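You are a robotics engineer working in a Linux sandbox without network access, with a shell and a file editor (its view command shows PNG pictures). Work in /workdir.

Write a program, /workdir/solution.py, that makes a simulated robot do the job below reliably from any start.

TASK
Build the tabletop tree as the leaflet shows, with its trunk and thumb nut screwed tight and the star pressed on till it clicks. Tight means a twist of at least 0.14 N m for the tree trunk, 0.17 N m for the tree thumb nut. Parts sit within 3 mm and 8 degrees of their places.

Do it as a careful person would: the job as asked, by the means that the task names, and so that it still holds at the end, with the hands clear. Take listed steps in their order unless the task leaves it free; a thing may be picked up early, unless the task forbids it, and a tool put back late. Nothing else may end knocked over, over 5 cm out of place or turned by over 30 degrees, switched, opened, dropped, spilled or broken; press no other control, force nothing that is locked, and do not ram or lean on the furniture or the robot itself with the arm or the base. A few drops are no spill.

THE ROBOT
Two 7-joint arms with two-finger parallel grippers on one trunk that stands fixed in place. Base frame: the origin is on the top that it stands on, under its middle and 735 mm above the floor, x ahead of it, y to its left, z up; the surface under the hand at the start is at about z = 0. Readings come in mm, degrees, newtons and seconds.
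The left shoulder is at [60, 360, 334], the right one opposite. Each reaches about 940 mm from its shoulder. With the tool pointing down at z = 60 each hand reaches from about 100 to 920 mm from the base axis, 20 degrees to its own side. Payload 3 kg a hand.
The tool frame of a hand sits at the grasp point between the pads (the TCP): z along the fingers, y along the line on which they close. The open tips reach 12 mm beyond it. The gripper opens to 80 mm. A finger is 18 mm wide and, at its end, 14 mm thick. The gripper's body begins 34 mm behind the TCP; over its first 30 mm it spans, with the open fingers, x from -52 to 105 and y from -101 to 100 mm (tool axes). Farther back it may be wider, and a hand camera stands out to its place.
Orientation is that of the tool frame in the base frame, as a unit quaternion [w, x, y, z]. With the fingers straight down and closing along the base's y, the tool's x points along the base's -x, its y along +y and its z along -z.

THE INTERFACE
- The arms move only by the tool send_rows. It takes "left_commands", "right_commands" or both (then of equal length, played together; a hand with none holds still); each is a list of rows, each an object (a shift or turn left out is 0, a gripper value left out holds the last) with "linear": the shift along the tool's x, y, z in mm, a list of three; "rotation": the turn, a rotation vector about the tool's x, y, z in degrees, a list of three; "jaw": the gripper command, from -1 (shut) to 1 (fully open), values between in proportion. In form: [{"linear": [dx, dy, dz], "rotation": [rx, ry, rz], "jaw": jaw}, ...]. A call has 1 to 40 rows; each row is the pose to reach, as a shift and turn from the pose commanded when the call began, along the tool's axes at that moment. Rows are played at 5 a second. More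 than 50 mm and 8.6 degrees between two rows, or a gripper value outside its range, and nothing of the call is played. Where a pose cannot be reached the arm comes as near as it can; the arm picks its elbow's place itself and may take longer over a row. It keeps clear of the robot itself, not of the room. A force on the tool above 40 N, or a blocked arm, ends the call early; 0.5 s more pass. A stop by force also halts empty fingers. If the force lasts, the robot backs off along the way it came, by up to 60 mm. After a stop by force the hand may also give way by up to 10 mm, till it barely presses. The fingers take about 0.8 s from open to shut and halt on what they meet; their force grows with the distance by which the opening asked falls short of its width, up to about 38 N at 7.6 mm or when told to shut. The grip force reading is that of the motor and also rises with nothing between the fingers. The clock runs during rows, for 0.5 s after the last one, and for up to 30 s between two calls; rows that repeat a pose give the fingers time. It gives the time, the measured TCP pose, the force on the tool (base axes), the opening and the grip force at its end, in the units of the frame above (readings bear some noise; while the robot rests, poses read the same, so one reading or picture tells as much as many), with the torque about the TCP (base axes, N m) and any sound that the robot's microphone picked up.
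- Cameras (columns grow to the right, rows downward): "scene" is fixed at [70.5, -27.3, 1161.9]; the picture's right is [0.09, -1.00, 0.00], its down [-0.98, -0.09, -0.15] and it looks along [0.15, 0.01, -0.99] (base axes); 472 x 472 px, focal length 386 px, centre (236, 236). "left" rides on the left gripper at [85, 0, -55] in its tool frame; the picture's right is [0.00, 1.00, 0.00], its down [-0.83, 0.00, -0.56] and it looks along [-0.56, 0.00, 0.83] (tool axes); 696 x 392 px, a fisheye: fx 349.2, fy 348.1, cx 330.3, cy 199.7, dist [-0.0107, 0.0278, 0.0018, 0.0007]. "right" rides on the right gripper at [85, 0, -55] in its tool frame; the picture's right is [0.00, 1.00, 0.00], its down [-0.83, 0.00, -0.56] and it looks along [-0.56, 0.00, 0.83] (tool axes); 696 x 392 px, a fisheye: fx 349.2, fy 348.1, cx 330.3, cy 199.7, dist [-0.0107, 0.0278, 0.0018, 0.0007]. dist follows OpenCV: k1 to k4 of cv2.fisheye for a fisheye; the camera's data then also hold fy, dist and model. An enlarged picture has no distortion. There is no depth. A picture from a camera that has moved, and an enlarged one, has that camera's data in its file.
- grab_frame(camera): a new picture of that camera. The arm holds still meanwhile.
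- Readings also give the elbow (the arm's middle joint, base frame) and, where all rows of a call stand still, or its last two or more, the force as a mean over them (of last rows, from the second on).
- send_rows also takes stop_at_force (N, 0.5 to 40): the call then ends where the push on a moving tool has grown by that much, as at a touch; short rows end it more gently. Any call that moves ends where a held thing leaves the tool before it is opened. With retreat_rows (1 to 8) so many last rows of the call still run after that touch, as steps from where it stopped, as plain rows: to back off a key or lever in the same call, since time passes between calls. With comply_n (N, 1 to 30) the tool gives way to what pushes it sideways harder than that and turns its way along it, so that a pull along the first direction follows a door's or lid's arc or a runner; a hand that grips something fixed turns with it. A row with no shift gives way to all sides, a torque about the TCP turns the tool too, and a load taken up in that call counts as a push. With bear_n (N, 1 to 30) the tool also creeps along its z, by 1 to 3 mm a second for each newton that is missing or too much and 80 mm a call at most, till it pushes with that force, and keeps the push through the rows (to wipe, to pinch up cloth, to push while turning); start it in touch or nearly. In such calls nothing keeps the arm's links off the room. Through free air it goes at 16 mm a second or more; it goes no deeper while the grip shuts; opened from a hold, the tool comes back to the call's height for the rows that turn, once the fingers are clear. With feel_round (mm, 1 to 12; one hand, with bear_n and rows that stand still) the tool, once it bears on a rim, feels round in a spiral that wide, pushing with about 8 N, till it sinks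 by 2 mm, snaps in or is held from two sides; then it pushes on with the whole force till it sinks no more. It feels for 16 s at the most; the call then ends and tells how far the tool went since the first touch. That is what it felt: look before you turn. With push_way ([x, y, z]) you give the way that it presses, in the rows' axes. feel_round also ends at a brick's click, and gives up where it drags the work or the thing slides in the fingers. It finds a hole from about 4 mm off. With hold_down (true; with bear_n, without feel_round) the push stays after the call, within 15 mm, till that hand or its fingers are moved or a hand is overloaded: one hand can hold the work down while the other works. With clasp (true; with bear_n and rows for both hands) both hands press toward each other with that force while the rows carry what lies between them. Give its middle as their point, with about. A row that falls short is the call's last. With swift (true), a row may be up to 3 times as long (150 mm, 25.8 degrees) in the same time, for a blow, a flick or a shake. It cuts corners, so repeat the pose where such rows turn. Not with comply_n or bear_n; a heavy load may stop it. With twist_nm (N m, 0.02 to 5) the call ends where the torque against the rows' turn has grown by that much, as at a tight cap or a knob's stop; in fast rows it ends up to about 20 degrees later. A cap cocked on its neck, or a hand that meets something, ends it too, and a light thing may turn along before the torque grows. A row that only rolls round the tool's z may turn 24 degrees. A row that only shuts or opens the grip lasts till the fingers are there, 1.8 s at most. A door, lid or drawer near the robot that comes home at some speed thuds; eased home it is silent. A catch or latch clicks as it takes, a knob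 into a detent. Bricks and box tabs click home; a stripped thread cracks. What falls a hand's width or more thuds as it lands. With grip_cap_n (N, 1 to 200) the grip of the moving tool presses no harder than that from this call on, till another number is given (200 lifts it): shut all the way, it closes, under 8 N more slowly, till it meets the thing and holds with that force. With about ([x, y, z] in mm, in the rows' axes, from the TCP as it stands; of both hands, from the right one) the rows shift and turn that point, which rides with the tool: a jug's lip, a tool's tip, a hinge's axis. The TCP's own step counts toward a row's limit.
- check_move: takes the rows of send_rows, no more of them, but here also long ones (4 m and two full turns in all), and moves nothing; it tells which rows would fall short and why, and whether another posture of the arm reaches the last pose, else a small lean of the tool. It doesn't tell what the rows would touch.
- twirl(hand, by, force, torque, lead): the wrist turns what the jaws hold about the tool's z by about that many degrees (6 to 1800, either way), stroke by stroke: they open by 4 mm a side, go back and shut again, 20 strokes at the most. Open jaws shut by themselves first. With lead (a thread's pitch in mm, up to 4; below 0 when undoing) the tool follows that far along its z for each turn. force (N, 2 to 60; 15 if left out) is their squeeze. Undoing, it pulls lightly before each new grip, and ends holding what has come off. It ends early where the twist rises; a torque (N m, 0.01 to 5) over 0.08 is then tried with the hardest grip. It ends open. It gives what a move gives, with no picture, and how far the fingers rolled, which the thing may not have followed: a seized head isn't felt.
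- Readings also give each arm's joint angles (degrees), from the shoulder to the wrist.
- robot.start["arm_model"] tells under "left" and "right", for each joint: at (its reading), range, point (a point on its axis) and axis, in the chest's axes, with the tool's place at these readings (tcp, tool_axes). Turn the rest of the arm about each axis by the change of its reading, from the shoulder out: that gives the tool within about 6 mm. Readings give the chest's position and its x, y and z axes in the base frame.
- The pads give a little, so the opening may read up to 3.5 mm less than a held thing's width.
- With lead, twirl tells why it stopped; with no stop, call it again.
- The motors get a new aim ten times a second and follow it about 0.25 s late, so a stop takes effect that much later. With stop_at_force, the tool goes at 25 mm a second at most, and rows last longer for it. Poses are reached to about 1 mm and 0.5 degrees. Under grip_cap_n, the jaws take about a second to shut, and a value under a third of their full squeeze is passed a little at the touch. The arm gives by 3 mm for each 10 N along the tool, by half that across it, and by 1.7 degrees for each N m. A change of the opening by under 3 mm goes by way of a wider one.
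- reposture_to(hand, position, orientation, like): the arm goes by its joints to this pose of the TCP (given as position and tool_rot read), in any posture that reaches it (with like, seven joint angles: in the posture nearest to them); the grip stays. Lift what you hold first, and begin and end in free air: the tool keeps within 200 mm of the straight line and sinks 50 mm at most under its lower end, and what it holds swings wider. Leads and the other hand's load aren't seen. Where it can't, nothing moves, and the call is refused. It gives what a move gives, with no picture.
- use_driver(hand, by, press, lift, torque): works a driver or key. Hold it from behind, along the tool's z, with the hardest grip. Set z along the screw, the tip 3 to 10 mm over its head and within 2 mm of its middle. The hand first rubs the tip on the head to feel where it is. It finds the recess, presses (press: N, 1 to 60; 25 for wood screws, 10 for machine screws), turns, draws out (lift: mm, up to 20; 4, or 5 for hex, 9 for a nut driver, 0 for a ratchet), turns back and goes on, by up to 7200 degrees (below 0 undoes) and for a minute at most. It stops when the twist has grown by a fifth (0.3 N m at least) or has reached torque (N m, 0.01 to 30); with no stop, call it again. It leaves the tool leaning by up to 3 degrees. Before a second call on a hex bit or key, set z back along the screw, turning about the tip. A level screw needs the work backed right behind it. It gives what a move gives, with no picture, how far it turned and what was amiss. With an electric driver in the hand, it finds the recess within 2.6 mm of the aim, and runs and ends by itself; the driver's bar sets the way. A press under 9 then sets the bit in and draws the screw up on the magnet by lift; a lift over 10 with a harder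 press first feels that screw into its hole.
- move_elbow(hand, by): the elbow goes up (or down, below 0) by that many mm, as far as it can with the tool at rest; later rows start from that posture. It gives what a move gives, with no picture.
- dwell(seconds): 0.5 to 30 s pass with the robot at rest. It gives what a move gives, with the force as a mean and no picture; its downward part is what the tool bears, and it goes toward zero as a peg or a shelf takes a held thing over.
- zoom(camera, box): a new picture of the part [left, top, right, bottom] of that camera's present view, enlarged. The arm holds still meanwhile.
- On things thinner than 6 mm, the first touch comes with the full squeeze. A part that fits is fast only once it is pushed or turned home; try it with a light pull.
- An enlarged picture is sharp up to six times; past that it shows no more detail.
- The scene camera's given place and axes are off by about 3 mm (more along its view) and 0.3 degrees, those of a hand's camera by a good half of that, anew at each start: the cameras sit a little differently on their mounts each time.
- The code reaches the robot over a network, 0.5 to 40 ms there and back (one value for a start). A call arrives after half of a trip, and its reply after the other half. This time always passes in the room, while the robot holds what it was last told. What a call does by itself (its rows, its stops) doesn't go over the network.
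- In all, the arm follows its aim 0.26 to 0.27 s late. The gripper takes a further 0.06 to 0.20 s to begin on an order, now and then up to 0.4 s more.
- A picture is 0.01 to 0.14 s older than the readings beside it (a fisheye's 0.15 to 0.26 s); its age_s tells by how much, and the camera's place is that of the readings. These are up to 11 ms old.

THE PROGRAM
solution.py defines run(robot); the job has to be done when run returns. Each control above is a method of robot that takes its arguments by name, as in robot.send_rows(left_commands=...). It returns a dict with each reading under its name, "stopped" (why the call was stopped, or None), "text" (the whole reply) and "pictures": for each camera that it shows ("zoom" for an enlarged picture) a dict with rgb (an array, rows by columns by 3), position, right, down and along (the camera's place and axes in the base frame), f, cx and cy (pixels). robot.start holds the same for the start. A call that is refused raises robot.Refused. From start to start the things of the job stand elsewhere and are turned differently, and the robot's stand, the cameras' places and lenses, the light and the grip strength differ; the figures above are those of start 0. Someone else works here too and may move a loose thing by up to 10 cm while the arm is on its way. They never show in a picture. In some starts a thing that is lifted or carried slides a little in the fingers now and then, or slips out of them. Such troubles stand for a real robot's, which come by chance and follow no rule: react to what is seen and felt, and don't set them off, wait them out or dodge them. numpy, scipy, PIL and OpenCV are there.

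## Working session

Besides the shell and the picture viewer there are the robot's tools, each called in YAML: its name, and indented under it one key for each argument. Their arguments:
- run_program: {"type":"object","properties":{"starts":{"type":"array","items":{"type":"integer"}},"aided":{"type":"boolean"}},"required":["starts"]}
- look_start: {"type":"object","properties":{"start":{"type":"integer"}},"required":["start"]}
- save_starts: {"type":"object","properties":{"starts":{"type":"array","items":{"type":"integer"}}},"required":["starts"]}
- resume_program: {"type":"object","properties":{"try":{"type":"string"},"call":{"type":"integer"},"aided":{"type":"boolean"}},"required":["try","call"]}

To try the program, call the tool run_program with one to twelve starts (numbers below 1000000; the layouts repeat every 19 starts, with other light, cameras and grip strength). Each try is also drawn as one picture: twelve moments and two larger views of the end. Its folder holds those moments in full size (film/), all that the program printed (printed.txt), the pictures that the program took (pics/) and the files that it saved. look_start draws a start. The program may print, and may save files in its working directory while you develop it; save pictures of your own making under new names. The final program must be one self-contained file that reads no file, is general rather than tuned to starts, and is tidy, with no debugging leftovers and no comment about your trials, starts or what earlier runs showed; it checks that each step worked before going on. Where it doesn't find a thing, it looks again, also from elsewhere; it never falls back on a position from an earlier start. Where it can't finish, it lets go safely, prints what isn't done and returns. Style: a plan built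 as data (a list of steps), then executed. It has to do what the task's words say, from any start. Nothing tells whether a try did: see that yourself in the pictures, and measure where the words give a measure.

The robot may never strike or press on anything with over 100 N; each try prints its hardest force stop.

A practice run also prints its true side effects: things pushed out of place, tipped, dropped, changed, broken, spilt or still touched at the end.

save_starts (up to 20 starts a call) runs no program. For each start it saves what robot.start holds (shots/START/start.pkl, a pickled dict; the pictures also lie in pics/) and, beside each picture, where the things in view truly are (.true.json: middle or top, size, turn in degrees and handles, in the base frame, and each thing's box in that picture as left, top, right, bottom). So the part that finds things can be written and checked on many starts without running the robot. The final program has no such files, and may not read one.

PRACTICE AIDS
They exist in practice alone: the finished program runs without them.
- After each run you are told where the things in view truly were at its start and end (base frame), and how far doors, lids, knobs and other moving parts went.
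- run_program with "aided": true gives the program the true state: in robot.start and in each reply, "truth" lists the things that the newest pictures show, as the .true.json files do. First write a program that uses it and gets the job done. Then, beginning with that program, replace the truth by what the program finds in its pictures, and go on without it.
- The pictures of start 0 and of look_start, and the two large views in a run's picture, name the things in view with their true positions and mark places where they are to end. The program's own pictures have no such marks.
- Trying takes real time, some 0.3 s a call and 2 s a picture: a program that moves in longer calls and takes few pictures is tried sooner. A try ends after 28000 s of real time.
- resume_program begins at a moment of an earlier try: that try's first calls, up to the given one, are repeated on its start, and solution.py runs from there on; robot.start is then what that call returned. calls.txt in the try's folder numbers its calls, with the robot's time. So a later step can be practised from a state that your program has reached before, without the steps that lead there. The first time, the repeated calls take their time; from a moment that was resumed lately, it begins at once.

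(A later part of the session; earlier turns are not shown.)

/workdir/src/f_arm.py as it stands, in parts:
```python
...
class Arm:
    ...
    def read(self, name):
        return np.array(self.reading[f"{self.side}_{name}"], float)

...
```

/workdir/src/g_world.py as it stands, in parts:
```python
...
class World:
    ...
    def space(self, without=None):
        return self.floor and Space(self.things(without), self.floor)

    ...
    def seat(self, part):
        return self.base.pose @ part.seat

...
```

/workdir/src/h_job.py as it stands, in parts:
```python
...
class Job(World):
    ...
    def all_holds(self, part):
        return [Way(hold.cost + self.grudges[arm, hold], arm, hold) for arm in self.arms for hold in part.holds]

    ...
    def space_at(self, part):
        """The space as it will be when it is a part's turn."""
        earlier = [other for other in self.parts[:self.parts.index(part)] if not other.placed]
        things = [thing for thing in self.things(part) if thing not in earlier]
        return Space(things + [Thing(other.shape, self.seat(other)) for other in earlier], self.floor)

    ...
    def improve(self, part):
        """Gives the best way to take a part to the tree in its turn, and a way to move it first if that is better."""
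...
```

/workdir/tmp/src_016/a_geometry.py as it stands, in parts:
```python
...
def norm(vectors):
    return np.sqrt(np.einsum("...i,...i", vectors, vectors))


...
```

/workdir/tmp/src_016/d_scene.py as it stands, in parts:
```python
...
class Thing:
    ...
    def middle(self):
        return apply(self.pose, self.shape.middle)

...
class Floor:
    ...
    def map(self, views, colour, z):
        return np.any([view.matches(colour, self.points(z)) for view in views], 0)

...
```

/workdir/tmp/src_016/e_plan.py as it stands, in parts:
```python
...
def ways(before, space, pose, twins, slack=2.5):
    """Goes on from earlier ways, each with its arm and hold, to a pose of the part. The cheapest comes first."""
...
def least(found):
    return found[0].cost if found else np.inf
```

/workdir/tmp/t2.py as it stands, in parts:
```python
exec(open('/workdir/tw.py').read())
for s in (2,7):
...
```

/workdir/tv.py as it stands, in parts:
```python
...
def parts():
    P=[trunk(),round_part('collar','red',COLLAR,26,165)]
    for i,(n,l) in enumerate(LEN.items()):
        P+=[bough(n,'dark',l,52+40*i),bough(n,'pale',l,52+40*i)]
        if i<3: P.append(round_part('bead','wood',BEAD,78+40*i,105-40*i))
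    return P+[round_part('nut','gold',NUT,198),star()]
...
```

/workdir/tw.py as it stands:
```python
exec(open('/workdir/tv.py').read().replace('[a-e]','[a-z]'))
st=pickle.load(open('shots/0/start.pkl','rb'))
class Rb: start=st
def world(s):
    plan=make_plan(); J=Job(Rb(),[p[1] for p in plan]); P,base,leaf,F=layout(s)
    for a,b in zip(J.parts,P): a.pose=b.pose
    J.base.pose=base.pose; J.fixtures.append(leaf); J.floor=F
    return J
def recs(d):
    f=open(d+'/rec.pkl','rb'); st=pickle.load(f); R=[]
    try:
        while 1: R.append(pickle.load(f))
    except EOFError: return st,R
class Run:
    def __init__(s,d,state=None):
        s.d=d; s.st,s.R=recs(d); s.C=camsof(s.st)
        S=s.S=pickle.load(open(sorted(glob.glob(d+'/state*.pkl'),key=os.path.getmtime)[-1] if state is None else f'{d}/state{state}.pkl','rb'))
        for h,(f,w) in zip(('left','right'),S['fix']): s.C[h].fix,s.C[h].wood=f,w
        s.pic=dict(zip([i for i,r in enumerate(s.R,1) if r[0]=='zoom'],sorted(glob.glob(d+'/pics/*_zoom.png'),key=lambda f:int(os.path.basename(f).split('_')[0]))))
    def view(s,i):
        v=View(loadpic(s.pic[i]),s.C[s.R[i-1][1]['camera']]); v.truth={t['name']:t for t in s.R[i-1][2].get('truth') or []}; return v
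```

```bash
cd /workdir && cat src/c_vision.py src/d_scene.py
```

```text
# ---------------------------------------------------------------- pictures

# Brightness counts for less than colour, as shadows have edges too.
CHANNELS = np.array([[0.33, 0.33, 0.33], [1.6, -1.6, 0], [0.6, 0.6, -1.2]], np.float32).T

# Colours by how much redder and bluer they are than the board, and whether they glare.
COLOURS = {
    "dark": lambda r, b, glare: (r + b < -0.33) & (b - r > 0.25),
    "pale": lambda r, b, glare: (r + b < -0.33) & (b - r <= 0.25) & (r < -0.2),
    "gold": lambda r, b, glare: (b < -0.3) & (r > -0.18) | glare,
    "red": lambda r, b, glare: (r > 0.25) & (b > -0.05),
    "wood": lambda r, b, glare: (abs(r - 0.05) < 0.17) & (b > -0.3) & (b - r < 0.16),
    "board": lambda r, b, glare: np.hypot(r, b) < 0.09,
    "paper": lambda r, b, glare: np.hypot(r + 0.11, b - 0.16) < 0.08,
    "mat": lambda r, b, glare: np.hypot(r + 0.28, b - 0.11) < 0.11,
}


def tint(rgb):
    red, green, blue = cv2.split(cv2.log(rgb + 5))
    return red - green, blue - green


def camera_pose(picture):
    axes = np.column_stack([picture["right"], picture["down"], picture["along"]])
    return make_pose(Rotation.from_matrix(axes).as_matrix(), picture["position"])


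class Camera:
    """A hand camera: its lens, its place on the tool with a correction, and how it sees the board's wood."""

    def __init__(self, picture, tool):
        self.lens = picture
        self.size = np.array(picture["rgb"].shape[1::-1])
        self.mount = inv(tool) @ camera_pose(picture)
        self.fix = np.eye(4)
        self.wood = np.zeros(2)

    def pixels(self, local):
        """Where points in the camera's frame fall in its whole picture."""
        angle = np.arctan2(norm(local[..., :2]), local[..., 2])[..., None]
        bent = angle * np.polyval([*self.lens["dist"][::-1], 1], angle * angle)
        return unit(local[..., :2]) * bent * (self.lens["f"], self.lens["fy"]) + (self.lens["cx"], self.lens["cy"])


class Eye:
    """A hand camera at a pose of its tool, with the things that may hide others from it."""

    def __init__(self, camera, tool, screens):
        self.camera, self.tool, self.screens = camera, tool, list(screens)

    @property
    def pose(self):
        return self.tool @ self.camera.mount @ self.camera.fix

    def shows(self, local):
        pixels = self.camera.pixels(local)
        return ((pixels > 0) & (pixels < self.camera.size)).all(-1)

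    def outline(self, shape, pose, screens=()):
        """The edge samples of a shape at a pose that show from here."""
        eye = origin(self.pose)
        edges = shape.outline(apply(inv(pose), eye))
        edges = edges[self.shows(apply(inv(self.pose) @ pose, edges[:, 0]))]
        for other in [*self.screens, *screens]:
            edges = edges[~other.hides(apply(pose, edges[:, 0]), eye, 0.7)]
        return edges

    def share(self, shape, pose, screens=()):
        """How much of a shape's outline is neither hidden nor out of the picture."""
        return len(self.outline(shape, pose, screens)) / (len(shape.outline(apply(inv(pose), origin(self.pose)))) + 1)


class View(Eye):
    """An enlarged picture."""

    def __init__(self, picture, camera):
        super().__init__(camera, camera_pose(picture) @ inv(camera.mount), ())
        self.rgb = picture["rgb"].astype(np.float32)
        self.f, self.centre = picture["f"], np.array([picture["cx"], picture["cy"]])
        self.blurs, self.grains, self.masks = {}, {}, {}

    def project(self, local):
        return self.f * local[..., :2] / np.maximum(local[..., 2:], 1) + self.centre

    def shows(self, local):
        pixels = self.project(local)
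        return ((pixels > 3) & (pixels < np.array(self.rgb.shape[1::-1]) - 4)).all(-1) & super().shows(local)

    def scale(self, point):
        """Pixels to the mm at a point."""
        return self.f / max(30, apply(inv(self.pose), point)[2])

    def blurred(self, width):
        level = max(0, round(2 * np.log2(width / 0.8)))
        if level not in self.blurs:
            self.blurs[level] = cv2.GaussianBlur(self.rgb, (0, 0), 0.8 * 2 ** (level / 2))
        return self.blurs[level]

    def grain(self, scale):
        """How much the picture is shrunk to 1.5 pixels a mm, and its edges' doubled directions there."""
        shrink = 1.5 ** -max(0, round(np.log(scale / 1.5) / np.log(1.5)))
        if shrink not in self.grains:
            small = cv2.resize(self.rgb, None, fx=shrink, fy=shrink, interpolation=cv2.INTER_AREA)
            small = cv2.GaussianBlur(small, (0, 0), 0.9)
            level = small.mean(-1, keepdims=True) + 20
            dy, dx = (d @ CHANNELS / level for d in np.gradient(small, axis=(0, 1)))
            xx, yy, xy = (dx * dx).sum(-1), (dy * dy).sum(-1), (dx * dy).sum(-1)
            grain = np.dstack([xx - yy, 2 * xy]) / (xx + yy + 0.03 ** 2)[..., None]
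            self.grains[shrink] = cv2.GaussianBlur(grain, (0, 0), 0.8)
        return shrink, self.grains[shrink]

    def mask(self, colour):
        """Where the picture has a colour."""
        if colour not in self.masks:
            rgb = self.blurred(1.1)
            red, blue = tint(rgb)
            glare = cv2.inRange(rgb, (235,) * 3, (256,) * 3) > 0
            self.masks[colour] = COLOURS[colour](red - self.camera.wood[0], blue - self.camera.wood[1], glare)
        return self.masks[colour]

    def matches(self, colour, points):
        """Which points of the room show in this view with a colour."""
        local = apply(inv(self.pose), points)
        x, y = np.moveaxis(self.project(local).round().astype(int), -1, 0)
        match = self.mask(colour)[y.clip(0, self.rgb.shape[0] - 1), x.clip(0, self.rgb.shape[1] - 1)]
        match[match] = self.shows(local[match])
        return match

    def trace(self, edges, local):
        """The pixels of edge samples, and the directions across the edges there."""
        pixels = self.project(apply(local, edges[:, 0]))
        along = unit(self.project(apply(local, edges[:, 0] + 0.1 * edges[:, 1])) - pixels)
        return pixels, along[:, ::-1] * (-1, 1)


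def nearest_edges(view, pixels, across, reach, dark):
    """For each sample the offset in pixels to the likeliest edge within reach, and its strength."""
    blur = max(0.8, reach / 6)
    steps = np.linspace(-1.25, 1.25, 21) * reach
    along = across[:, ::-1] * (1, -1)
    colours = 0
    for aside in (-2 * blur, 0, 2 * blur):
        spots = (pixels + aside * along)[:, None] + steps[:, None] * across[:, None]
        colours = colours + cv2.remap(view.blurred(blur), spots.astype(np.float32), None, cv2.INTER_CUBIC,
                                      borderMode=cv2.BORDER_REPLICATE) / 3
    pace = steps[1] - steps[0]
    rise = (colours[:, 2:] - colours[:, :-2]) @ CHANNELS / (2 * pace)
    slope = np.maximum(rise[..., 0], 0) if dark else norm(rise)
    before, here, after = slope[:, :-2], slope[:, 1:-1], slope[:, 2:]
    offset = steps[2:-2] + pace * np.clip(0.5 * (before - after) / (before - 2 * here + after - 1e-9), -0.5, 0.5)
    contrast = here * 2.5 * np.hypot(blur, 1) / (colours[:, 2:-2].mean(-1) + 20)
    strength = contrast ** 2 / (contrast ** 2 + 0.12 ** 2) * ((here >= before) & (here >= after))
    best = np.argmax(strength * np.sqrt(contrast) * np.exp(-1.5 * (offset / reach) ** 2), 1)
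    rows = np.arange(len(pixels))
    return offset[rows, best], strength[rows, best]


def adjust(shape, views, locate, spread, reaches, screens=()):
    """Fits the numbers x so that the shape at locate(x, view) lies on the edges in the views.

    spread is how far each number may be from zero, reaches how far edges are sought in each round.
    """
    spread = np.array(spread, float)
    x = np.zeros(len(spread))
    for reach in reaches:
        slopes, misses, weights, widths = [], [], [], []
        for view in views:
            pose, back = locate(x, view), inv(view.pose)
            edges = view.outline(shape, pose, screens)
            if len(edges) < 5:
                continue
            pixels, across = view.trace(edges, back @ pose)
            span = max(3.0, reach * view.scale(apply(pose, edges[:, 0].mean(0))))
            miss, strength = nearest_edges(view, pixels, across, span, shape.dark)
            moved = [view.project(apply(back @ locate(x + 0.01 * step, view), edges[:, 0])) for step in np.eye(len(x))]
            slopes.append(((np.array(moved) - pixels) * across).sum(-1).T / 0.01)
            misses.append(miss)
            weights.append(strength)
            widths.append(np.full(len(miss), span))
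        if not slopes:
            break
        slopes, misses, weights, widths = (np.concatenate(v) for v in (slopes, misses, weights, widths))
        change = np.zeros(len(x))
        for tolerance in (0.8, 0.5, 0.3, 0.2, 0.2):
            trust = weights / (1 + ((misses - slopes @ change) / (tolerance * widths)) ** 2) ** 2 / (0.5 * widths) ** 2
            normal = (slopes.T * trust) @ slopes + np.diag(spread ** -2)
            change = np.linalg.solve(normal, slopes.T @ (trust * misses) - x / spread ** 2)
        x = x + change
    return x


def agreement(shape, pose, views, screens=()):
    """The share of a shape's visible outline that lies on edges in the views."""
    hits = []
    for view in views:
        edges = view.outline(shape, pose, screens)
        if len(edges):
            slack = max(1.3, 0.5 * view.scale(apply(pose, edges[:, 0].mean(0))))
            miss, strength = nearest_edges(view, *view.trace(edges, inv(view.pose) @ pose), 2.5 * slack, shape.dark)
            hits.extend(strength * np.exp(-0.5 * (miss / slack) ** 2))
    return np.sum(hits) / (len(hits) + 5)


def fit(shape, pose, views, spread, reach=2.5, screens=(), frame=None):
    """The pose near the given one that suits the views best. spread is along and about the frame's axes."""
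    frame = shift(*apply(pose, shape.middle)) if frame is None else frame
    rest = inv(frame) @ pose

    def locate(x, view=None):
        return frame @ twist(x) @ rest

    return locate(adjust(shape, views, locate, spread, np.geomspace(reach, 0.9, 5), screens))


def grid(*reaches, step=1.5):
    """Shifts along x, y and z, each up to its reach."""
    return box(*(np.arange(-(reach // step), reach // step + 1) * step for reach in reaches))


def sweep(shape, pose, view, shifts, screens=()):
    """A quick measure of agreement for each of many shifts of a pose."""
    edges = view.outline(shape, pose, screens)
    if len(edges) < 12:
        return np.zeros(len(shifts))
    edges = edges[np.linspace(0, len(edges) - 1, min(len(edges), 70)).astype(int)]
    back = inv(view.pose)
    across = view.trace(edges, back @ pose)[1]
    doubled = np.c_[across[:, 0] ** 2 - across[:, 1] ** 2, 2 * across.prod(1)].astype(np.float32)
    shrink, grain = view.grain(view.scale(apply(pose, edges[:, 0].mean(0))))
    x, y, z = (np.add.outer(a, b) for a, b in zip((back[:3, :3] @ shifts.T).astype(np.float32),
                                                  apply(back @ pose, edges[:, 0]).T.astype(np.float32)))
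    zoom, centre = np.float32(view.f * shrink) / z, ((view.centre + 0.5) * shrink - 0.5).astype(np.float32)
    seen = cv2.remap(grain, x * zoom + centre[0], y * zoom + centre[1], cv2.INTER_NEAREST)
    return seen.reshape(len(shifts), -1) @ doubled.ravel() / (len(edges) + 5)


def search(shape, poses, views, shifts, screens=()):
    """The best shift of each pose, as (score, pose), the best first."""
    found = []
    for pose in poses:
        scores = sum(sweep(shape, pose, view, shifts, screens) for view in views) / len(views)
        found.append((scores.max(), shift(*shifts[scores.argmax()]) @ pose))
    return sorted(found, key=lambda item: -item[0])


# ---------------------------------------------------------------- the table and what is on it

BOARD_TOP, CLUTTER_TOP = 9, 80
FOUND = 0.5  # the agreement from which a thing counts as seen


@dataclass(eq=False)
class Thing:
    """rests are the ways it can lie on a floor at z = 0, the usual one first."""
    shape: Shape
    pose: np.ndarray = None
    name: str = ""
    colour: str = "wood"
    rests: list = field(default_factory=list)

    @property
    def middle(self):
        return apply(self.pose, self.shape.middle)

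    def hides(self, points, eye, margin):
        back = inv(self.pose)
        return self.shape.hides(apply(back, points), apply(back, eye), margin)

    def overlaps(self, others, depth):
        """Whether the thing and one of the others reach into each other by more than depth."""
        for other in others:
            apart = norm(self.middle - other.middle)
            if apart < 13:
                return True
            if apart < self.shape.radius + other.shape.radius:
                for a, b in ((self, other), (other, self)):
                    points = apply(inv(a.pose), apply(b.pose, b.shape.skin))
                    if any(((points @ p[:, :3].T + p[:, 3]).max(1) < -depth).any() for p in a.shape.planes):
                        return True
        return False


def resting(shape, *turns):
    """Poses that set a shape, turned in these ways, on z = 0 with its middle over the origin."""
    poses = [way @ shift(*-shape.middle) for way in turns]
    return [shift(z=-apply(pose, shape.corners)[:, 2].min()) @ pose for pose in poses]


class Floor:
    """The height of the table cell by cell: the mat, the board on it, and unknown things."""
    STEP, CORNER, CELLS = 4, np.array([-40, -800]), (220, 400)

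    def __init__(self, views):
        seen = {colour: self.map(views, colour, z) for colour, z in (("board", BOARD_TOP), ("mat", 0))}
        self.board = self.largest(seen["board"] & ~seen["mat"], 3)
        rim = cv2.convexHull(cv2.findNonZero(self.board.astype(np.uint8)))
        self.board = cv2.fillConvexPoly(np.zeros(self.CELLS, np.uint8), rim, 1) > 0
        table = self.opened(seen["mat"], 7) | self.board
        clutter = self.opened(~table, 15)
        self.heights = np.where(clutter, CLUTTER_TOP, self.board * BOARD_TOP)
        self.low, self.high = (pick(self.points(0)[table], 0)[:2] for pick in (np.min, np.max))

    def points(self, z):
        cells = np.moveaxis(np.indices(self.CELLS), 0, -1) * self.STEP + self.CORNER
        return np.dstack([cells, np.zeros(self.CELLS) + z])

    def map(self, views, colour, z):
        return np.any([view.matches(colour, self.points(z)) for view in views], 0)

    @staticmethod
    def opened(mask, size):
        disc = cv2.getStructuringElement(cv2.MORPH_ELLIPSE, (size, size))
        return cv2.morphologyEx(mask.astype(np.uint8), cv2.MORPH_OPEN, disc) > 0

    def largest(self, mask, size):
        _, labels, stats, _ = cv2.connectedComponentsWithStats(self.opened(mask, size).astype(np.uint8))
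        return labels == 1 + np.argmax(np.r_[stats[1:, cv2.CC_STAT_AREA], 0])

    def at(self, points):
        cells = np.round((np.asarray(points)[..., :2] - self.CORNER) / self.STEP).astype(int)
        return self.heights[tuple(np.moveaxis(np.clip(cells, 0, np.array(self.CELLS) - 1), -1, 0))]


def patches(view, colour, floor, known):
    """The patches of a colour that no known thing explains, as points a little above the table."""
    mask = Floor.opened(view.mask(colour)[::2, ::2], 3)
    eye = origin(view.pose)
    rays = np.c_[(2 * np.c_[columns, rows] - view.centre) / view.f, np.ones(len(rows))] @ view.pose[:3, :3].T
    points = eye + rays * (BOARD_TOP + 14 - eye[2]) / np.minimum(rays[:, 2:], -0.1)
    keep = view.shows(apply(inv(view.pose), points))
    for thing in [*known, *view.screens]:
        keep[keep] = ~thing.hides(points[keep], eye, 4)
    mask[rows, columns] = keep
    labels = cv2.connectedComponents(cv2.dilate(mask.astype(np.uint8), np.ones((7, 7))))[1][rows, columns] * keep
    found = [points[labels == label] for label in np.unique(labels[keep])]
    return [patch for patch in found
            if 4 * len(patch) > 150 * view.scale(patch[0]) ** 2 and floor.at(patch.mean(0)) < CLUTTER_TOP]


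def strip(patch):
    """The middle, heading and length of the fullest straight strip in a patch."""
    yaws = np.radians(np.arange(0, 180, 4))
    across = (patch[:, :2] - patch[:, :2].mean(0)) @ [-np.sin(yaws), np.cos(yaws)]
    offsets = np.arange(-60, 61, 6)
    counts = (abs(across[::len(patch) // 300 + 1, :, None] - offsets) < 9).sum(0)
    way, offset = np.unravel_index(counts.argmax(), counts.shape)
    inside = abs(across[:, way] - offsets[offset]) < 22
    middle, size, yaw = cv2.minAreaRect(patch[inside, :2].astype(np.float32))
    return np.array(middle), yaw + 90 * (size[1] > size[0]), max(size)


def guesses(thing, rest, views, floor, marks):
    """Rough poses for a thing in one of its rests, as (score, pose, view). marks are its colour's patches."""
    def standing(place, yaws):
        return [shift(*place[:2], floor.at(place) % CLUTTER_TOP) @ turn(z=yaw) @ rest for yaw in yaws]

    yaws = range(0, 360, 12) if 1 < lean(rest) < 179 or thing.shape is STAR else [0]
    if thing.colour == "wood":
        for place in grid(450, 720, 0, step=90) + (400, 0, 20):
            near = [view for view in views if view.shows(apply(inv(view.pose), place))]
            for view in sorted(near, key=lambda v: norm(origin(v.pose) - place))[:2]:
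                yield from ((*peak, view) for peak in peaks(thing.shape, standing(place, yaws), view, floor))
    for view, patch in marks:
        place = patch.mean(0)
        if thing.colour in ("dark", "pale"):
            place, yaw, length = strip(patch)
            if abs(length - np.ptp(thing.shape.corners[:, 0])) > 25:
                continue
            yaws = [yaw + side + off for side in (0, 180)[:1 + (abs(rest[2, 1]) > 0.5)] for off in (-4, -2, 0, 2, 4)]
        reach = 24 if thing.shape is STAR else 14
        yield *search(thing.shape, standing(place, yaws), [view], grid(reach, reach, 0))[0], view


def peaks(shape, poses, view, floor):
    """The good places for a shape within a tile of the table."""
    shifts = grid(48, 48, 0, step=1.6)
    free = floor.at(origin(poses[0]) + shifts) < CLUTTER_TOP
    if not free.any():
        return
    scores = np.array([sweep(shape, pose, view, shifts) for pose in poses]) * free
    for _ in range(3):
        way, spot = np.unravel_index(scores.argmax(), scores.shape)
        yield scores[way, spot], shift(*shifts[spot]) @ poses[way]
        scores[:, norm(shifts - shifts[spot]) < 18] = 0


def colour_share(thing, pose, view, screens):
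    """How much of what shows of a thing at a pose has its colour."""
    eye = origin(view.pose)
    points = apply(pose, thing.shape.skin[::len(thing.shape.skin) // 150 + 1])
    points = points[Thing(thing.shape, pose).hides(points, eye, -1.5) & view.shows(apply(inv(view.pose), points))]
    for other in [*view.screens, *screens]:
        points = points[~other.hides(points, eye, 1)]
    return view.matches(thing.colour, points).sum() / (len(points) + 1)


def likeness(thing, pose, views, screens):
    """How well a thing at a pose explains the worst of the views, by its edges and its colour."""
    return min(agreement(thing.shape, pose, [view], screens) * min(1, colour_share(thing, pose, view, screens) / 0.55)
               for view in views)


def levelled(thing, pose, eye, floor):
    """The nearest pose in which a thing rests level on the table, as seen along the same line of sight."""
    rest = max(thing.rests, key=lambda rest: rest[2, :3] @ pose[2, :3])
    ray = apply(pose, thing.shape.middle) - eye
    height = floor.at(eye + ray) % CLUTTER_TOP
    place = eye + ray * (height + apply(rest, thing.shape.middle)[2] - eye[2]) / ray[2]
    return shift(*place[:2], height) @ turn(z=heading(pose @ inv(rest))) @ rest


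def settle(thing, pose, views, floor, screens):
    """Fits a thing on the table, level unless a slant suits the views clearly better. Gives a score too."""
    level = levelled(thing, pose, origin(views[0].pose), floor)
    level = fit(thing.shape, level, views, (4, 4, 0.3, 0.05, 0.05, 3), 3, screens)
    options = [(likeness(thing, level, views, screens), level)]
    if len(thing.rests) > 1 and (options[0][0] < 0.85 or len(views) > 1):
        for start in (level, pose):
            slanted = fit(thing.shape, start, views, (4, 4, 4, 6, 6, 3), 4, screens)
            options.append((likeness(thing, slanted, views, screens) - 0.05, slanted))
    return max(options, key=lambda option: option[0])


def find(things, views, floor, known, usual=True):
    """Gives a pose to those things that the views show, in their usual rests or in the others."""
    marks = {colour: [(view, patch) for view in views if colour != "wood" for patch in patches(view, colour, floor, known)]
             for colour in {thing.colour for thing in things}}
    finds = []
    for thing in {thing.shape: thing for thing in things}.values():
        for rest in thing.rests[:1] if usual else thing.rests[1:]:
            rough = sorted(guesses(thing, rest, views, floor, marks[thing.colour]), key=lambda guess: -guess[0])
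            tried = []
            for score, pose, view in rough:
                found = Thing(thing.shape, pose)
                if score < max(0.2, 0.6 * rough[0][0]) or len(tried) > 3 + 2 * sum(t.shape is thing.shape for t in things):
                    break
                if sum(norm(found.middle - place) < 15 for place in tried) < 2 and not found.overlaps(known, 6):
                    tried.append(found.middle)
                    score, found.pose = settle(thing, pose, [view], floor, known)
                    finds.append((score * min(1, view.share(thing.shape, found.pose, known) / 0.8), found))
    taken = list(known)
    for score, found in sorted(finds, key=lambda item: -item[0]):
        wanted = [thing for thing in things if thing.shape is found.shape and thing.pose is None]
        if wanted and score > FOUND and not found.overlaps(taken, 3):
            wanted[0].pose = found.pose
            taken.append(wanted[0])


def find_leaflet(views, floor):
    """The leaflet's pose, from its lower edge: the near side of the largest patch of paper."""
    paper = floor.largest(floor.map(views, "paper", BOARD_TOP) & floor.board, 3)
    points = floor.points(BOARD_TOP)[paper]
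    if len(points) < 500:
        return None
    edge = points[points[:, 0] < points[:, 0].min() + 30]
    start = shift(edge[:, 0].min(), (edge[:, 1].min() + edge[:, 1].max()) / 2, BOARD_TOP)
    return search(LEAFLET, [start @ turn(z=yaw) for yaw in range(-12, 13, 2)], views, grid(16, 24, 0, step=2))[0][1]


def wood_tint(views):
    """The tint of the board, which is the commonest warm one."""
    tints = np.vstack([np.dstack(tint(view.blurred(1.1)[::8, ::8])).reshape(-1, 2) for view in views])
    warm = tints[(tints[:, 0] > 0.03) & (tints[:, 0] - tints[:, 1] > 0.22)]
    middle = np.median(warm, 0)
    for reach in (0.12, 0.08, 0.05, 0.05):
        middle = warm[norm(warm - middle) < reach].mean(0)
    return middle
```

View /workdir/start0/pics/000_scene.png

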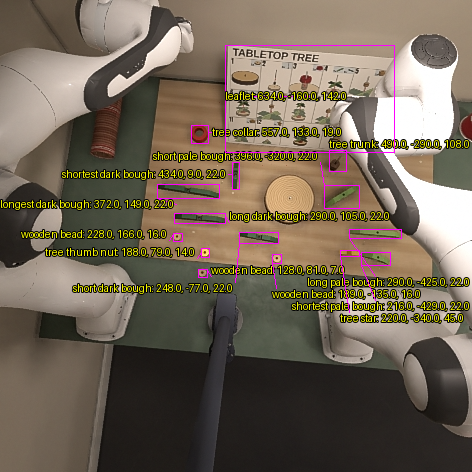

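```bash
cd /workdir && cat tv.py | head -70; cat tmp/feas1.py; ls runs | tail -20; nproc; free -g | head -2
```

```text
import sys,glob,json,pickle,time,os
exec(''.join(open(f).read() for f in sorted(glob.glob('/workdir/src/[a-e]_*.py'))))
np.set_printoptions(precision=2,suppress=True,linewidth=160)
def cams(s):
    st=pickle.load(open(f'/workdir/shots/{s%19}/start.pkl','rb'))
    return {h:Camera(st['pictures'][h],make_pose(np.array(st['arm_model'][h]['tool_axes']).T,st[h+'_position'])) for h in ('left','right')}
def loadpic(f):
    d=json.load(open(f[:-4]+'.json')); d={k:np.array(v) if isinstance(v,list) else v for k,v in d.items()}; d['rgb']=cv2.imread(f)[:,:,::-1]; return d
def draw(view,items,crop=True,size=500,gain=1.0,screens=()):
    im=np.clip(view.rgb*gain,0,255).astype(np.uint8)[:,:,::-1].copy(); P=[]
    for sh,p in items:
        e=view.outline(sh,p,screens)
        if len(e): P.append(view.trace(e,inv(view.pose)@p)[0])
    P=np.vstack(P) if P else np.array([[0,0],[695,695.]])
    c=(P.min(0)+P.max(0))/2; r=(P.max(0)-P.min(0)).max()*0.58+6
    if not crop: c=np.array([348,348.]); r=348
    k=size/(2*r); M=np.array([[k,0,-k*(c[0]-r)],[0,k,-k*(c[1]-r)]])
    im=cv2.warpAffine(im,M,(size,size),flags=cv2.INTER_CUBIC)
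    for q in P@M[:,:2].T+M[:,2]: cv2.circle(im,tuple((q*16).round().astype(int).tolist()),12,(255,0,255),-1,cv2.LINE_AA,4)
    return im
def tile(ims,nc,out='/workdir/tmp/m.png'):
    ims=list(ims)
    while len(ims)%nc: ims.append(ims[0]*0)
    cv2.imwrite(out,np.vstack([np.hstack(ims[i:i+nc]) for i in range(0,len(ims),nc)]))
def camsof(st): return {h:Camera(st['pictures'][h],make_pose(np.array(st['arm_model'][h]['tool_axes']).T,st[h+'_position'])) for h in ('left','right')}
def sharp(sh,P,V,slack=0.25):
    hits=[]
    for v in V:
        e=v.outline(sh,P)
        if not len(e): continue
        k=v.scale(apply(P,e[:,0].mean(0))); miss,st=nearest_edges(v,*v.trace(e,inv(v.pose)@P),max(3,k*1.0),sh.dark)
        hits.extend(st*np.exp(-.5*(miss/k/slack)**2))
    return np.mean(hits)
class Fake(Shape):
    def __init__(s,e): s.edges=np.vstack(e); s.planes=[]; s.dark=False; s.barrels=(); s.middle=np.zeros(3)
def load15(s):
    recs,st=pickle.load(open(f'/workdir/runs/015_start{s}/recs.pkl','rb')); C=camsof(st)
    for h in C:
        V=[View(r['pic'],C[h]) for r in recs if r['tag']=='finger' and r['hand']==h][:2]
        x=adjust(OPEN_PADS,V,lambda x,v: v.pose@inv(twist(x))@inv(v.pose)@v.tool,[2,2,2,.1,.1,.3],[4,3,2,1,.6,.4,.3]); C[h].fix=twist(x)
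    return lambda tag,h:[View(r['pic'],C[h]) for r in recs if r['tag']==tag and r['hand']==h]

LEN=dict(longest=190,long=155,short=120,shortest=85)
def truepose(t):
    c=np.array(t['centre'],float); n=t['name']
    h={'collar':10,'bough':13,'bead':7,'trunk':98.5,'nut':5,'star':28}.get(n.split()[-1],0)
    return shift(*c)@turn(z=t['yaw'])@shift(z=-h)
def kit():
    U,SIDE,FLIP=np.eye(4),turn(x=90),turn(x=180)
    K=[Thing(BASE,None,'base','wood',resting(BASE,U)),Thing(TRUNK,None,'tree trunk','wood',resting(TRUNK,U,turn(x=93.5))),Thing(COLLAR,None,'tree collar','red',resting(COLLAR,U,FLIP,SIDE)),Thing(NUT,None,'tree thumb nut','gold',resting(NUT,U,SIDE)),Thing(STAR,None,'tree star','gold',[shift(z=8)]+resting(STAR,SIDE))]
    K+=[Thing(BEAD,None,'wooden bead','wood',resting(BEAD,U,SIDE)) for i in range(3)]
    for n,l in LEN.items():
        for c in ('dark','pale'):
            sh=bough_shape(l,c=='dark'); K.append(Thing(sh,None,f'{n} {c} bough',c,resting(sh,U,SIDE,FLIP)))
    return K
def parts():
    P=[trunk(),round_part('collar','red',COLLAR,26,165)]
    for i,(n,l) in enumerate(LEN.items()):
        P+=[bough(n,'dark',l,52+40*i),bough(n,'pale',l,52+40*i)]
        if i<3: P.append(round_part('bead','wood',BEAD,78+40*i,105-40*i))
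    return P+[round_part('nut','gold',NUT,198),star()]
def layout(s):
    T={}
    for c in ('scene','left','right'):
        for t in json.load(open(f'/workdir/shots/{s}/pics/000_{c}.true.json'))['things']: T[(t['name'],tuple(t['centre']))]=t
    T=list(T.values()); P=parts()
    tr=[t for t in T if t['name']=='tree trunk']; sr=[t for t in T if t['name']=='tree star']
    B=np.array(tr[0]['centre'][:2])-(120,-130) if tr else np.array(sr[0]['centre'][:2])+(150,180)
    for p in P:
        m=[t for t in T if t['name'].replace('tree ','').replace('wooden ','').replace('thumb ','')==p.name]
exec(open('/workdir/tv.py').read())
st=pickle.load(open('shots/0/start.pkl','rb')); R={h:Reach(st['arm_model'][h],np.array(st['chest position'])) for h in('left','right')}
COL=[Thing(COLUMN,shift(*r.shoulder[:2])) for r in R.values()]
def pitch(h):
    M=h.tool[:3,:3]; return round(np.degrees(np.arctan2(-M[0,2],-M[2,2])))
s=int(sys.argv[1]); P,base,leaf,F=layout(s)
for p in P:
    if p.name in sys.argv[2:]:
        S=Space([q for q in P if q is not p and q.pose is not None]+[base,leaf]+COL,F)
        W={h:list(zip(ways_to_take(R[h],S,p),ways_to_seat(R[h],S,p,base.pose,p.holds))) for h in R}
        print(p.name,p.middle)
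        for i,hd in enumerate(p.holds):
            t=' '.join('%s %.1f %.1f s%.0f'%(h[0],W[h][i][0].cost,W[h][i][1].cost,W[h][i][1].short) for h in R)
            if t.count('inf')<4: print('  x%.0f p%d'%(hd.tool[0,3],pitch(hd)),t)
    p.pose=base.pose@p.seat
012_start0
013_start0
014_start0
014_start1
014_start15
014_start17
014_start2
014_start8
015_start0
015_start19
015_start38
016_start0
016_start13
016_start2
016_start7
017_start0
017_start11
017_start13
017_start2
017_start7
2
               total        used        free      shared  buff/cache   available
Mem:               3           0           3           0           0           3
```

```bash
cd /workdir && for r in runs/016_* runs/017_*; do echo $r $(tail -1 $r/log.txt | cut -c1-20) calls $(grep -c '  #' $r/log.txt) zooms $(grep -c zoom $r/log.txt); grep STEP $r/log.txt | cut -c1-60; done; grep -h -i "twirl" runs/0*/printed.txt | cut -c1-300 | head -8
```

```text
runs/016_start0 95 16 END calls 4 zooms 0
runs/016_start13 782 446 END calls 161 zooms 45
   1     0 STEP 0 trunk (after call 0)
runs/016_start2 1283 691 END calls 384 zooms 64
   1     0 STEP 0 trunk (after call 0)
 490   256 STEP 1 collar (after call 88)
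 588   311 STEP 2 longest dark bough (after call 119)
1008   542 STEP 3 longest pale bough (after call 267)
1283   691 STEP 4 bead (after call 384)
runs/016_start7 804 415 END calls 202 zooms 38
   1     0 STEP 0 trunk (after call 0)
 443   222 STEP 1 collar (after call 88)
 545   283 STEP 2 longest dark bough (after call 120)
 687   363 STEP 3 longest pale bough (after call 173)
 804   415 STEP 4 bead (after call 202)
runs/017_start0 242 15 END calls 4 zooms 0
runs/017_start11 1246 656 END calls 380 zooms 155
   1     0 STEP 0 trunk (after call 0)
runs/017_start13 474 262 END calls 132 zooms 22
   1     0 STEP 0 trunk (after call 0)
 404   208 STEP 1 collar (after call 105)
runs/017_start2 545 274 END calls 126 zooms 22
   1     0 STEP 0 trunk (after call 0)
 454   220 STEP 1 collar (after call 101)
runs/017_start7 2348 1012 END calls 453 zooms 179
   2     0 STEP 0 trunk (after call 0)
twirl t 81.7 [ 369.7 -158.9  217.8] yaw -110.6 F [1.1, -0.1, -0.4] T [-0.01, 0.03, -0.03] gap 12.1 0.0 stop None
twirl t 106.7 [ 369.4 -158.9  216.8] yaw -30.3 F [-0.4, 0.5, 0.3] T [-0.01, 0.02, -0.02] gap 11.7 0.1 stop it turns too hard, or the strokes slip, at about 0.12 N m
```

```bash
cd /workdir && python3 - <<'E'
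import re,collections
for r in ('runs/016_start2','runs/017_start2'):
    T=collections.defaultdict(lambda:[0,0,0]); p=(0,0)
    for l in open(r+'/log.txt'):
        m=re.match(r'\s*(\d+)\s+(\d+)\s+(#\d+ )?(\S+)',l)
        if not m: continue
        a,b=int(m[1]),int(m[2]); k=m[4] if m[3] else 'other'
        T[k][0]+=1; T[k][1]+=a-p[0]; T[k][2]+=b-p[1]; p=(a,b)
    print(r,dict(T))
E
grep -rh -A3 -i "rolled" runs/00*/printed.txt runs/01[0-3]*/printed.txt | cut -c1-330 | grep -i roll | head -5; cat tmp/x2.py | head -40
```

```text
runs/016_start2 {'other': [70, 76, 0], 'send_': [296, 789, 541], 'zoom': [64, 128, 0], 'twirl': [2, 223, 126], 'dwell': [22, 67, 24]}
runs/017_start2 {'other': [21, 58, 0], 'send_': [85, 398, 227], 'repos': [3, 22, 31], 'dwell': [16, 26, 16], 'zoom': [22, 41, 0]}
fingers rolled: 1010.0 | strokes: 7
fingers rolled: 70.0 | strokes: 3 | stopped: it turns too hard, or the strokes slip, at about 0.12 N m
if abs(P.start['left_position'][0]-612.9)>0.2: _run(P)
else:
    import re,pickle
    L,R=Arm(P,'left'),Arm(P,'right'); out=[]
    def first(arm,pre,poses):
        try: t=P.r.check_move(**arm.rows(pre+poses))['text']
        except P.Refused as e: return None,str(e)
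        m=re.search(r'fall short: row ([0-9, ]+)',t)
        bad=[int(v) for v in re.findall(r'\d+',m.group(1))] if m else []
        return [b-1-len(pre) for b in bad],t
    def tool(b,r,z,ln,sp): return shift(60,-360,z)@turn(z=b)@shift(r)@pointing(0,ln)@turn(z=-sp)
    rs=np.arange(270,110,-5)
    def scan(arm,tag,b,z,ln,sp):
        T=[tool(b,r,z,ln,sp) for r in rs]
        if not np.isfinite(arm.reach.solve(T[3][None])[0][0]): return
        route=arm.reach.route(arm.aim,arm.read('joint angles')[6]*arm.reach.side,up(100,T[0]))
        pre=list(route[np.linspace(0,len(route)-1,5).astype(int)[1:]])
        bad,t=first(arm,pre,T); out.append((tag,arm.side,b,z,ln,sp,bad,t))
        log('%s %s b%d z%d ln%d sp%d -> %s %s'%(tag,arm.side[0],b,z,ln,sp,'?' if bad is None else min([rs[max(i,0)]+5 for i in bad[:1]]+[999]) if bad else 115,t[t.find('('):][:90]))
    R.unwind(shift(330,-400,700)@pointing(0,0)); log('elbow %s %s'%(R.read('elbow'),R.read('joint angles')))
    L.travel(shift(400,-100,250)@pointing(-60,0))
    for b in (-25,0,40,80):
        for ln in (0,15,30,45):
            for sp in (0,-45,-90,-135,180,135,90,45): scan(L,'park',b,24,ln,sp)
    for ln in (0,15):
        for sp in (0,-45,-90,-135,180): scan(L,'park',0,50,ln,sp)
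    L.unwind(shift(330,400,700)@pointing(0,0)); log('elbow %s %s'%(L.read('elbow'),L.read('joint angles')))
    R.travel(shift(400,-360,250)@pointing(0,0))
    for b in (-25,0,40,80):
        for ln in (15,30,45,60):
            for sp in (0,30,60,90,-30,-60,-90,180): scan(R,'own',b,24,ln,sp)
    pickle.dump(out,open('scan.pkl','wb'))
```

```bash
cd /workdir && cat > tmp/feas2.py <<'E'
exec(open('/workdir/tw.py').read())
def hs(w): return '%s%.1f'%(w.arm.side[0],w.cost)
for s in map(int,sys.argv[1:]):
    J=world(s); out=[]; t0=time.time()
    for p in J.parts:
        if p.pose is None: out.append(p.name+':unseen')
        else:
            for q in J.parts[J.parts.index(p)+1:]:
                if q.pose is not None and norm((q.middle-J.base.middle)[:2])<220:
                    now,later=(least(ways(J.all_holds(q),sp,q.pose,q.twins)) for sp in (J.space(q),J.space_at(q)))
                    if later>now+2:
                        put=J.improve(q)[1]
                        if put: out.append('(room %s)'%q.name); q.pose=put.pose
            take,put=J.improve(p)[:2]
            r=min(norm((p.middle-a.reach.shoulder)[:2]) for a in J.arms)
            if not take: out.append('%s %s r%.0f %s'%(p.name,np.round(p.middle[:2]).astype(int).tolist(),r,'via '+hs(put) if put else 'NONE'))
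        p.pose=J.seat(p); p.placed=True
    print(s,'%.0fs'%(time.time()-t0),'; '.join(out),flush=True)
E
(python3 tmp/feas2.py 0 1 2 3 4 5 6 7 8 9 > tmp/f1.txt 2>&1 &  python3 tmp/feas2.py 10 11 12 13 14 15 16 17 18 > tmp/f2.txt 2>&1; wait); cat tmp/f1.txt tmp/f2.txt; tail -22 tv.py
```

```text
0 43s shortest pale bough [216, -429] r171 NONE
1 53s (room short dark bough); long pale bough [248, -407] r194 NONE; bead [78, -228] r133 via l4.3; short pale bough [131, -183] r191 via l1.4; shortest dark bough [495, -74] r521 NONE
2 27s 
3 45s (room bead); long pale bough [195, -227] r190 via l1.1; short pale bough [225, -383] r167 NONE; bead [527, -63] r554 via l2.2
4 33s long pale bough [303, -403] r247 via l3.1; short pale bough [350, -325] r292 via l0.7
5 37s thumb nut [481, 103] r493 via l1.0
6 34s long pale bough [236, -353] r176 via l2.8
7 17s 
8 30s shortest pale bough [233, -248] r206 via l2.8
9 27s (room shortest pale bough)
10 34s 
11 26s bead [538, -123] r534 via l1.0; thumb nut [383, -383] r324 via r0.6
12 40s long pale bough [340, -225] r311 via l1.1
13 29s 
14 38s long dark bough [170, 85] r296 via l2.2; long pale bough [165, -230] r167 via l1.1; thumb nut [190, 285] r150 via r1.1
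15 35s (room bead); short pale bough [271, -352] r211 via l1.6
16 18s long pale bough [394, -310] r338 via l1.2
17 32s short pale bough [230, -419] r180 via l3.2
18 25s 
    return K
def parts():
    P=[trunk(),round_part('collar','red',COLLAR,26,165)]
    for i,(n,l) in enumerate(LEN.items()):
        P+=[bough(n,'dark',l,52+40*i),bough(n,'pale',l,52+40*i)]
        if i<3: P.append(round_part('bead','wood',BEAD,78+40*i,105-40*i))
    return P+[round_part('nut','gold',NUT,198),star()]
def layout(s):
    T={}
    for c in ('scene','left','right'):
        for t in json.load(open(f'/workdir/shots/{s}/pics/000_{c}.true.json'))['things']: T[(t['name'],tuple(t['centre']))]=t
    T=list(T.values()); P=parts()
    tr=[t for t in T if t['name']=='tree trunk']; sr=[t for t in T if t['name']=='tree star']
    B=np.array(tr[0]['centre'][:2])-(120,-130) if tr else np.array(sr[0]['centre'][:2])+(150,180)
    for p in P:
        m=[t for t in T if t['name'].replace('tree ','').replace('wooden ','').replace('thumb ','')==p.name]
        if m: T.remove(m[0]); p.pose=truepose(m[0]); p.true=m[0]
    base=Thing(BASE,shift(*B,9)); leaf=Thing(LEAFLET,shift(B[0]+168,B[1],9))
    F=Floor.__new__(Floor); F.heights=np.full(Floor.CELLS,9); F.high=np.array([900,B[1]+695])
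    for p in P:
        if p.pose is not None and p.true['foot_top_z'][0]<5: F.heights[norm(F.points(0)[...,:2]-p.middle[:2])<60]=0
    return P,base,leaf,F
```

```bash
cd /workdir && sed -n '/def start_thread/,/def tighten/p;/def spin/,/def tw/p' tmp/src_016/h_job.py | head -50; for r in 016_start2 016_start7 016_start13; do grep -B2 -A1 twirl runs/$r/log.txt | cut -c12-250; done; python3 - <<'E'
import json
for s in range(19):
    S=set()
    for c in ('scene','left','right'):
        for t in json.load(open(f'/workdir/shots/{s}/pics/000_{c}.true.json'))['things']:
            if t['tilt']>2: S.add((t['name'],tuple(t['centre']),t['tilt']))
    if S: print(s,S)
E
```

```text
    def start_thread(self, part):
        """Sets a part on its thread and spins it down till it turns harder."""
        arm = self.fetch(part)
        way = self.enter(arm, part)
        arm.feel(up(-8, arm.pose), 2.5, 0.8)
        arm.let_go(8)
        axis = origin(way.pose)
        arm.aim(shift(*axis[:2], arm.pose[2, 3]) @ pointing(heading(arm.pose @ inv(pointing(0, 0))), 0))
        for _ in range(10):
            if arm.call("twirl", hand=arm.side, by=1800, force=20, lead=1):
                break
        part.pose = self.seat(part)
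        return arm

    def twist(self, arm):
        """The torque with which the hand tightens, about the rod."""
        torques = []
        for _ in range(2):
            arm.call("dwell", seconds=0.5)
            lever = (origin(arm.pose) - origin(self.base.pose)) / 1000
            torques.append(arm.read("ft_torque")[2] + np.cross(lever, arm.read("wrist_force"))[2])
        return np.mean(torques)

    def tighten(self, arm, width, torque, stroke):
  #45 send_ l n2  p[420.1, 39.4, 222.4] F[-0.1, -0.5, 0.8] Tz0.01 gap13.2 q[139, 1, 43, 41] 
  #46 send_ l n2  p[420.8, 40.8, 221.4] F[0.2, -0.7, 0.1] Tz-0.01 gap13.2 q[139, 1, 44, 41] 
  #47 twirl l n0 {'by': 1800, 'force': 20, 'lead': 1} p[419.9, 39.9, 218.0] F[0.6, 0.8, -1.1] Tz-0.01 gap12.4 q[139, 1, 42, -189] fingers rolled: 1130.0 | strokes: 7
  #48 twirl l n0 {'by': 1800, 'force': 20, 'lead': 1} p[419.3, 41.2, 217.1] F[-0.3, 0.3, -0.1] Tz-0.02 gap12.0 q[139, 1, 42, -70] fingers rolled: 759.0 | strokes: 7 | stopped: it turns too hard, or the strokes slip, at about 0.14 N m
  #49 send_ l n20  p[450.6, 38.2, 113.5] F[-0.2, 0.2, 0.1] Tz-0.01 gap50.0 q[102, 18, 86, -156] 
  #44 send_ r n2  p[419.5, -108.8, 220.6] F[-1.2, 0.1, 0.0] Tz0.01 gap12.9 q[147, 5, 42, 31] 
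  #45 send_ r n2  p[419.5, -108.8, 220.7] F[0.2, 0.2, 0.3] Tz0.02 gap12.9 q[147, 5, 42, 31] 
  #46 twirl r n0 {'by': 1800, 'force': 20, 'lead': 1} p[419.9, -110.8, 218.1] F[-1.2, -0.5, 0.2] Tz-0.02 gap12.1 q[147, 6, 42, 100] fingers rolled: 970.0 | strokes: 6
  #47 twirl r n0 {'by': 1800, 'force': 20, 'lead': 1} p[419.4, -110.4, 217.3] F[-0.7, 0.1, -0.2] Tz-0.03 gap11.8 q[148, 3, 41, -43] fingers rolled: 193.0 | strokes: 4 | stopped: it turns too hard, or the strokes slip, at about 0.13 N m
  #48 send_ r n18  p[331.1, -395.9, 700.3] F[-0.1, 0.1, 0.6] Tz-0.01 gap11.8 q[93, -1, 120, -6] 
  #77 send_ r n2  p[418.6, -59.9, 222.8] F[0.0, -0.7, -0.4] Tz0.02 gap13.0 q[141, 4, 43, 37] 
  #78 send_ r n2  p[419.9, -59.6, 222.6] F[0.2, 0.1, -0.3] Tz-0.01 gap13.0 q[141, 3, 43, 38] 
  #79 twirl r n0 {'by': 1800, 'force': 20, 'lead': 1} p[420.1, -61.4, 220.6] F[-0.1, 0.4, 0.3] Tz-0.04 gap12.2 q[141, 1, 43, 100] fingers rolled: 960.0 | strokes: 6
  #80 twirl r n0 {'by': 1800, 'force': 20, 'lead': 1} p[418.5, -59.5, 221.3] F[-0.1, 0.3, 0.5] Tz-0.02 gap12.1 q[142, 1, 42, 15] fingers rolled: 995.0 | strokes: 8
  #81 twirl r n0 {'by': 1800, 'force': 20, 'lead': 1} p[416.4, -60.4, 224.6] F[-0.6, 2.5, -0.7] Tz-0.02 gap0.2 q[142, 1, 43, -84] fingers rolled: 620.0 | strokes: 4 | stopped: the grip shut on nothing
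  #82 send_ r n19  p[329.3, -399.6, 700.4] F[0.0, -1.2, 0.3] Tz-0.03 gap0.2 q[94, 1, 120, -10] 
1 {('short pale bough', (131.0, -183.0, 19.0), 6)}
3 {('long pale bough', (195.0, -227.0, 21.0), 6)}
5 {('short pale bough', (134.0, -23.0, 19.0), 7)}
8 {('short pale bough', (199.0, -148.0, 20.0), 10)}
9 {('long pale bough', (181.0, -260.0, 19.0), 6)}
12 {('short pale bough', (193.0, -55.0, 19.0), 10)}
14 {('long pale bough', (165.0, -230.0, 21.0), 6)}
17 {('shortest dark bough', (139.0, 63.0, 10.0), 98)}
```

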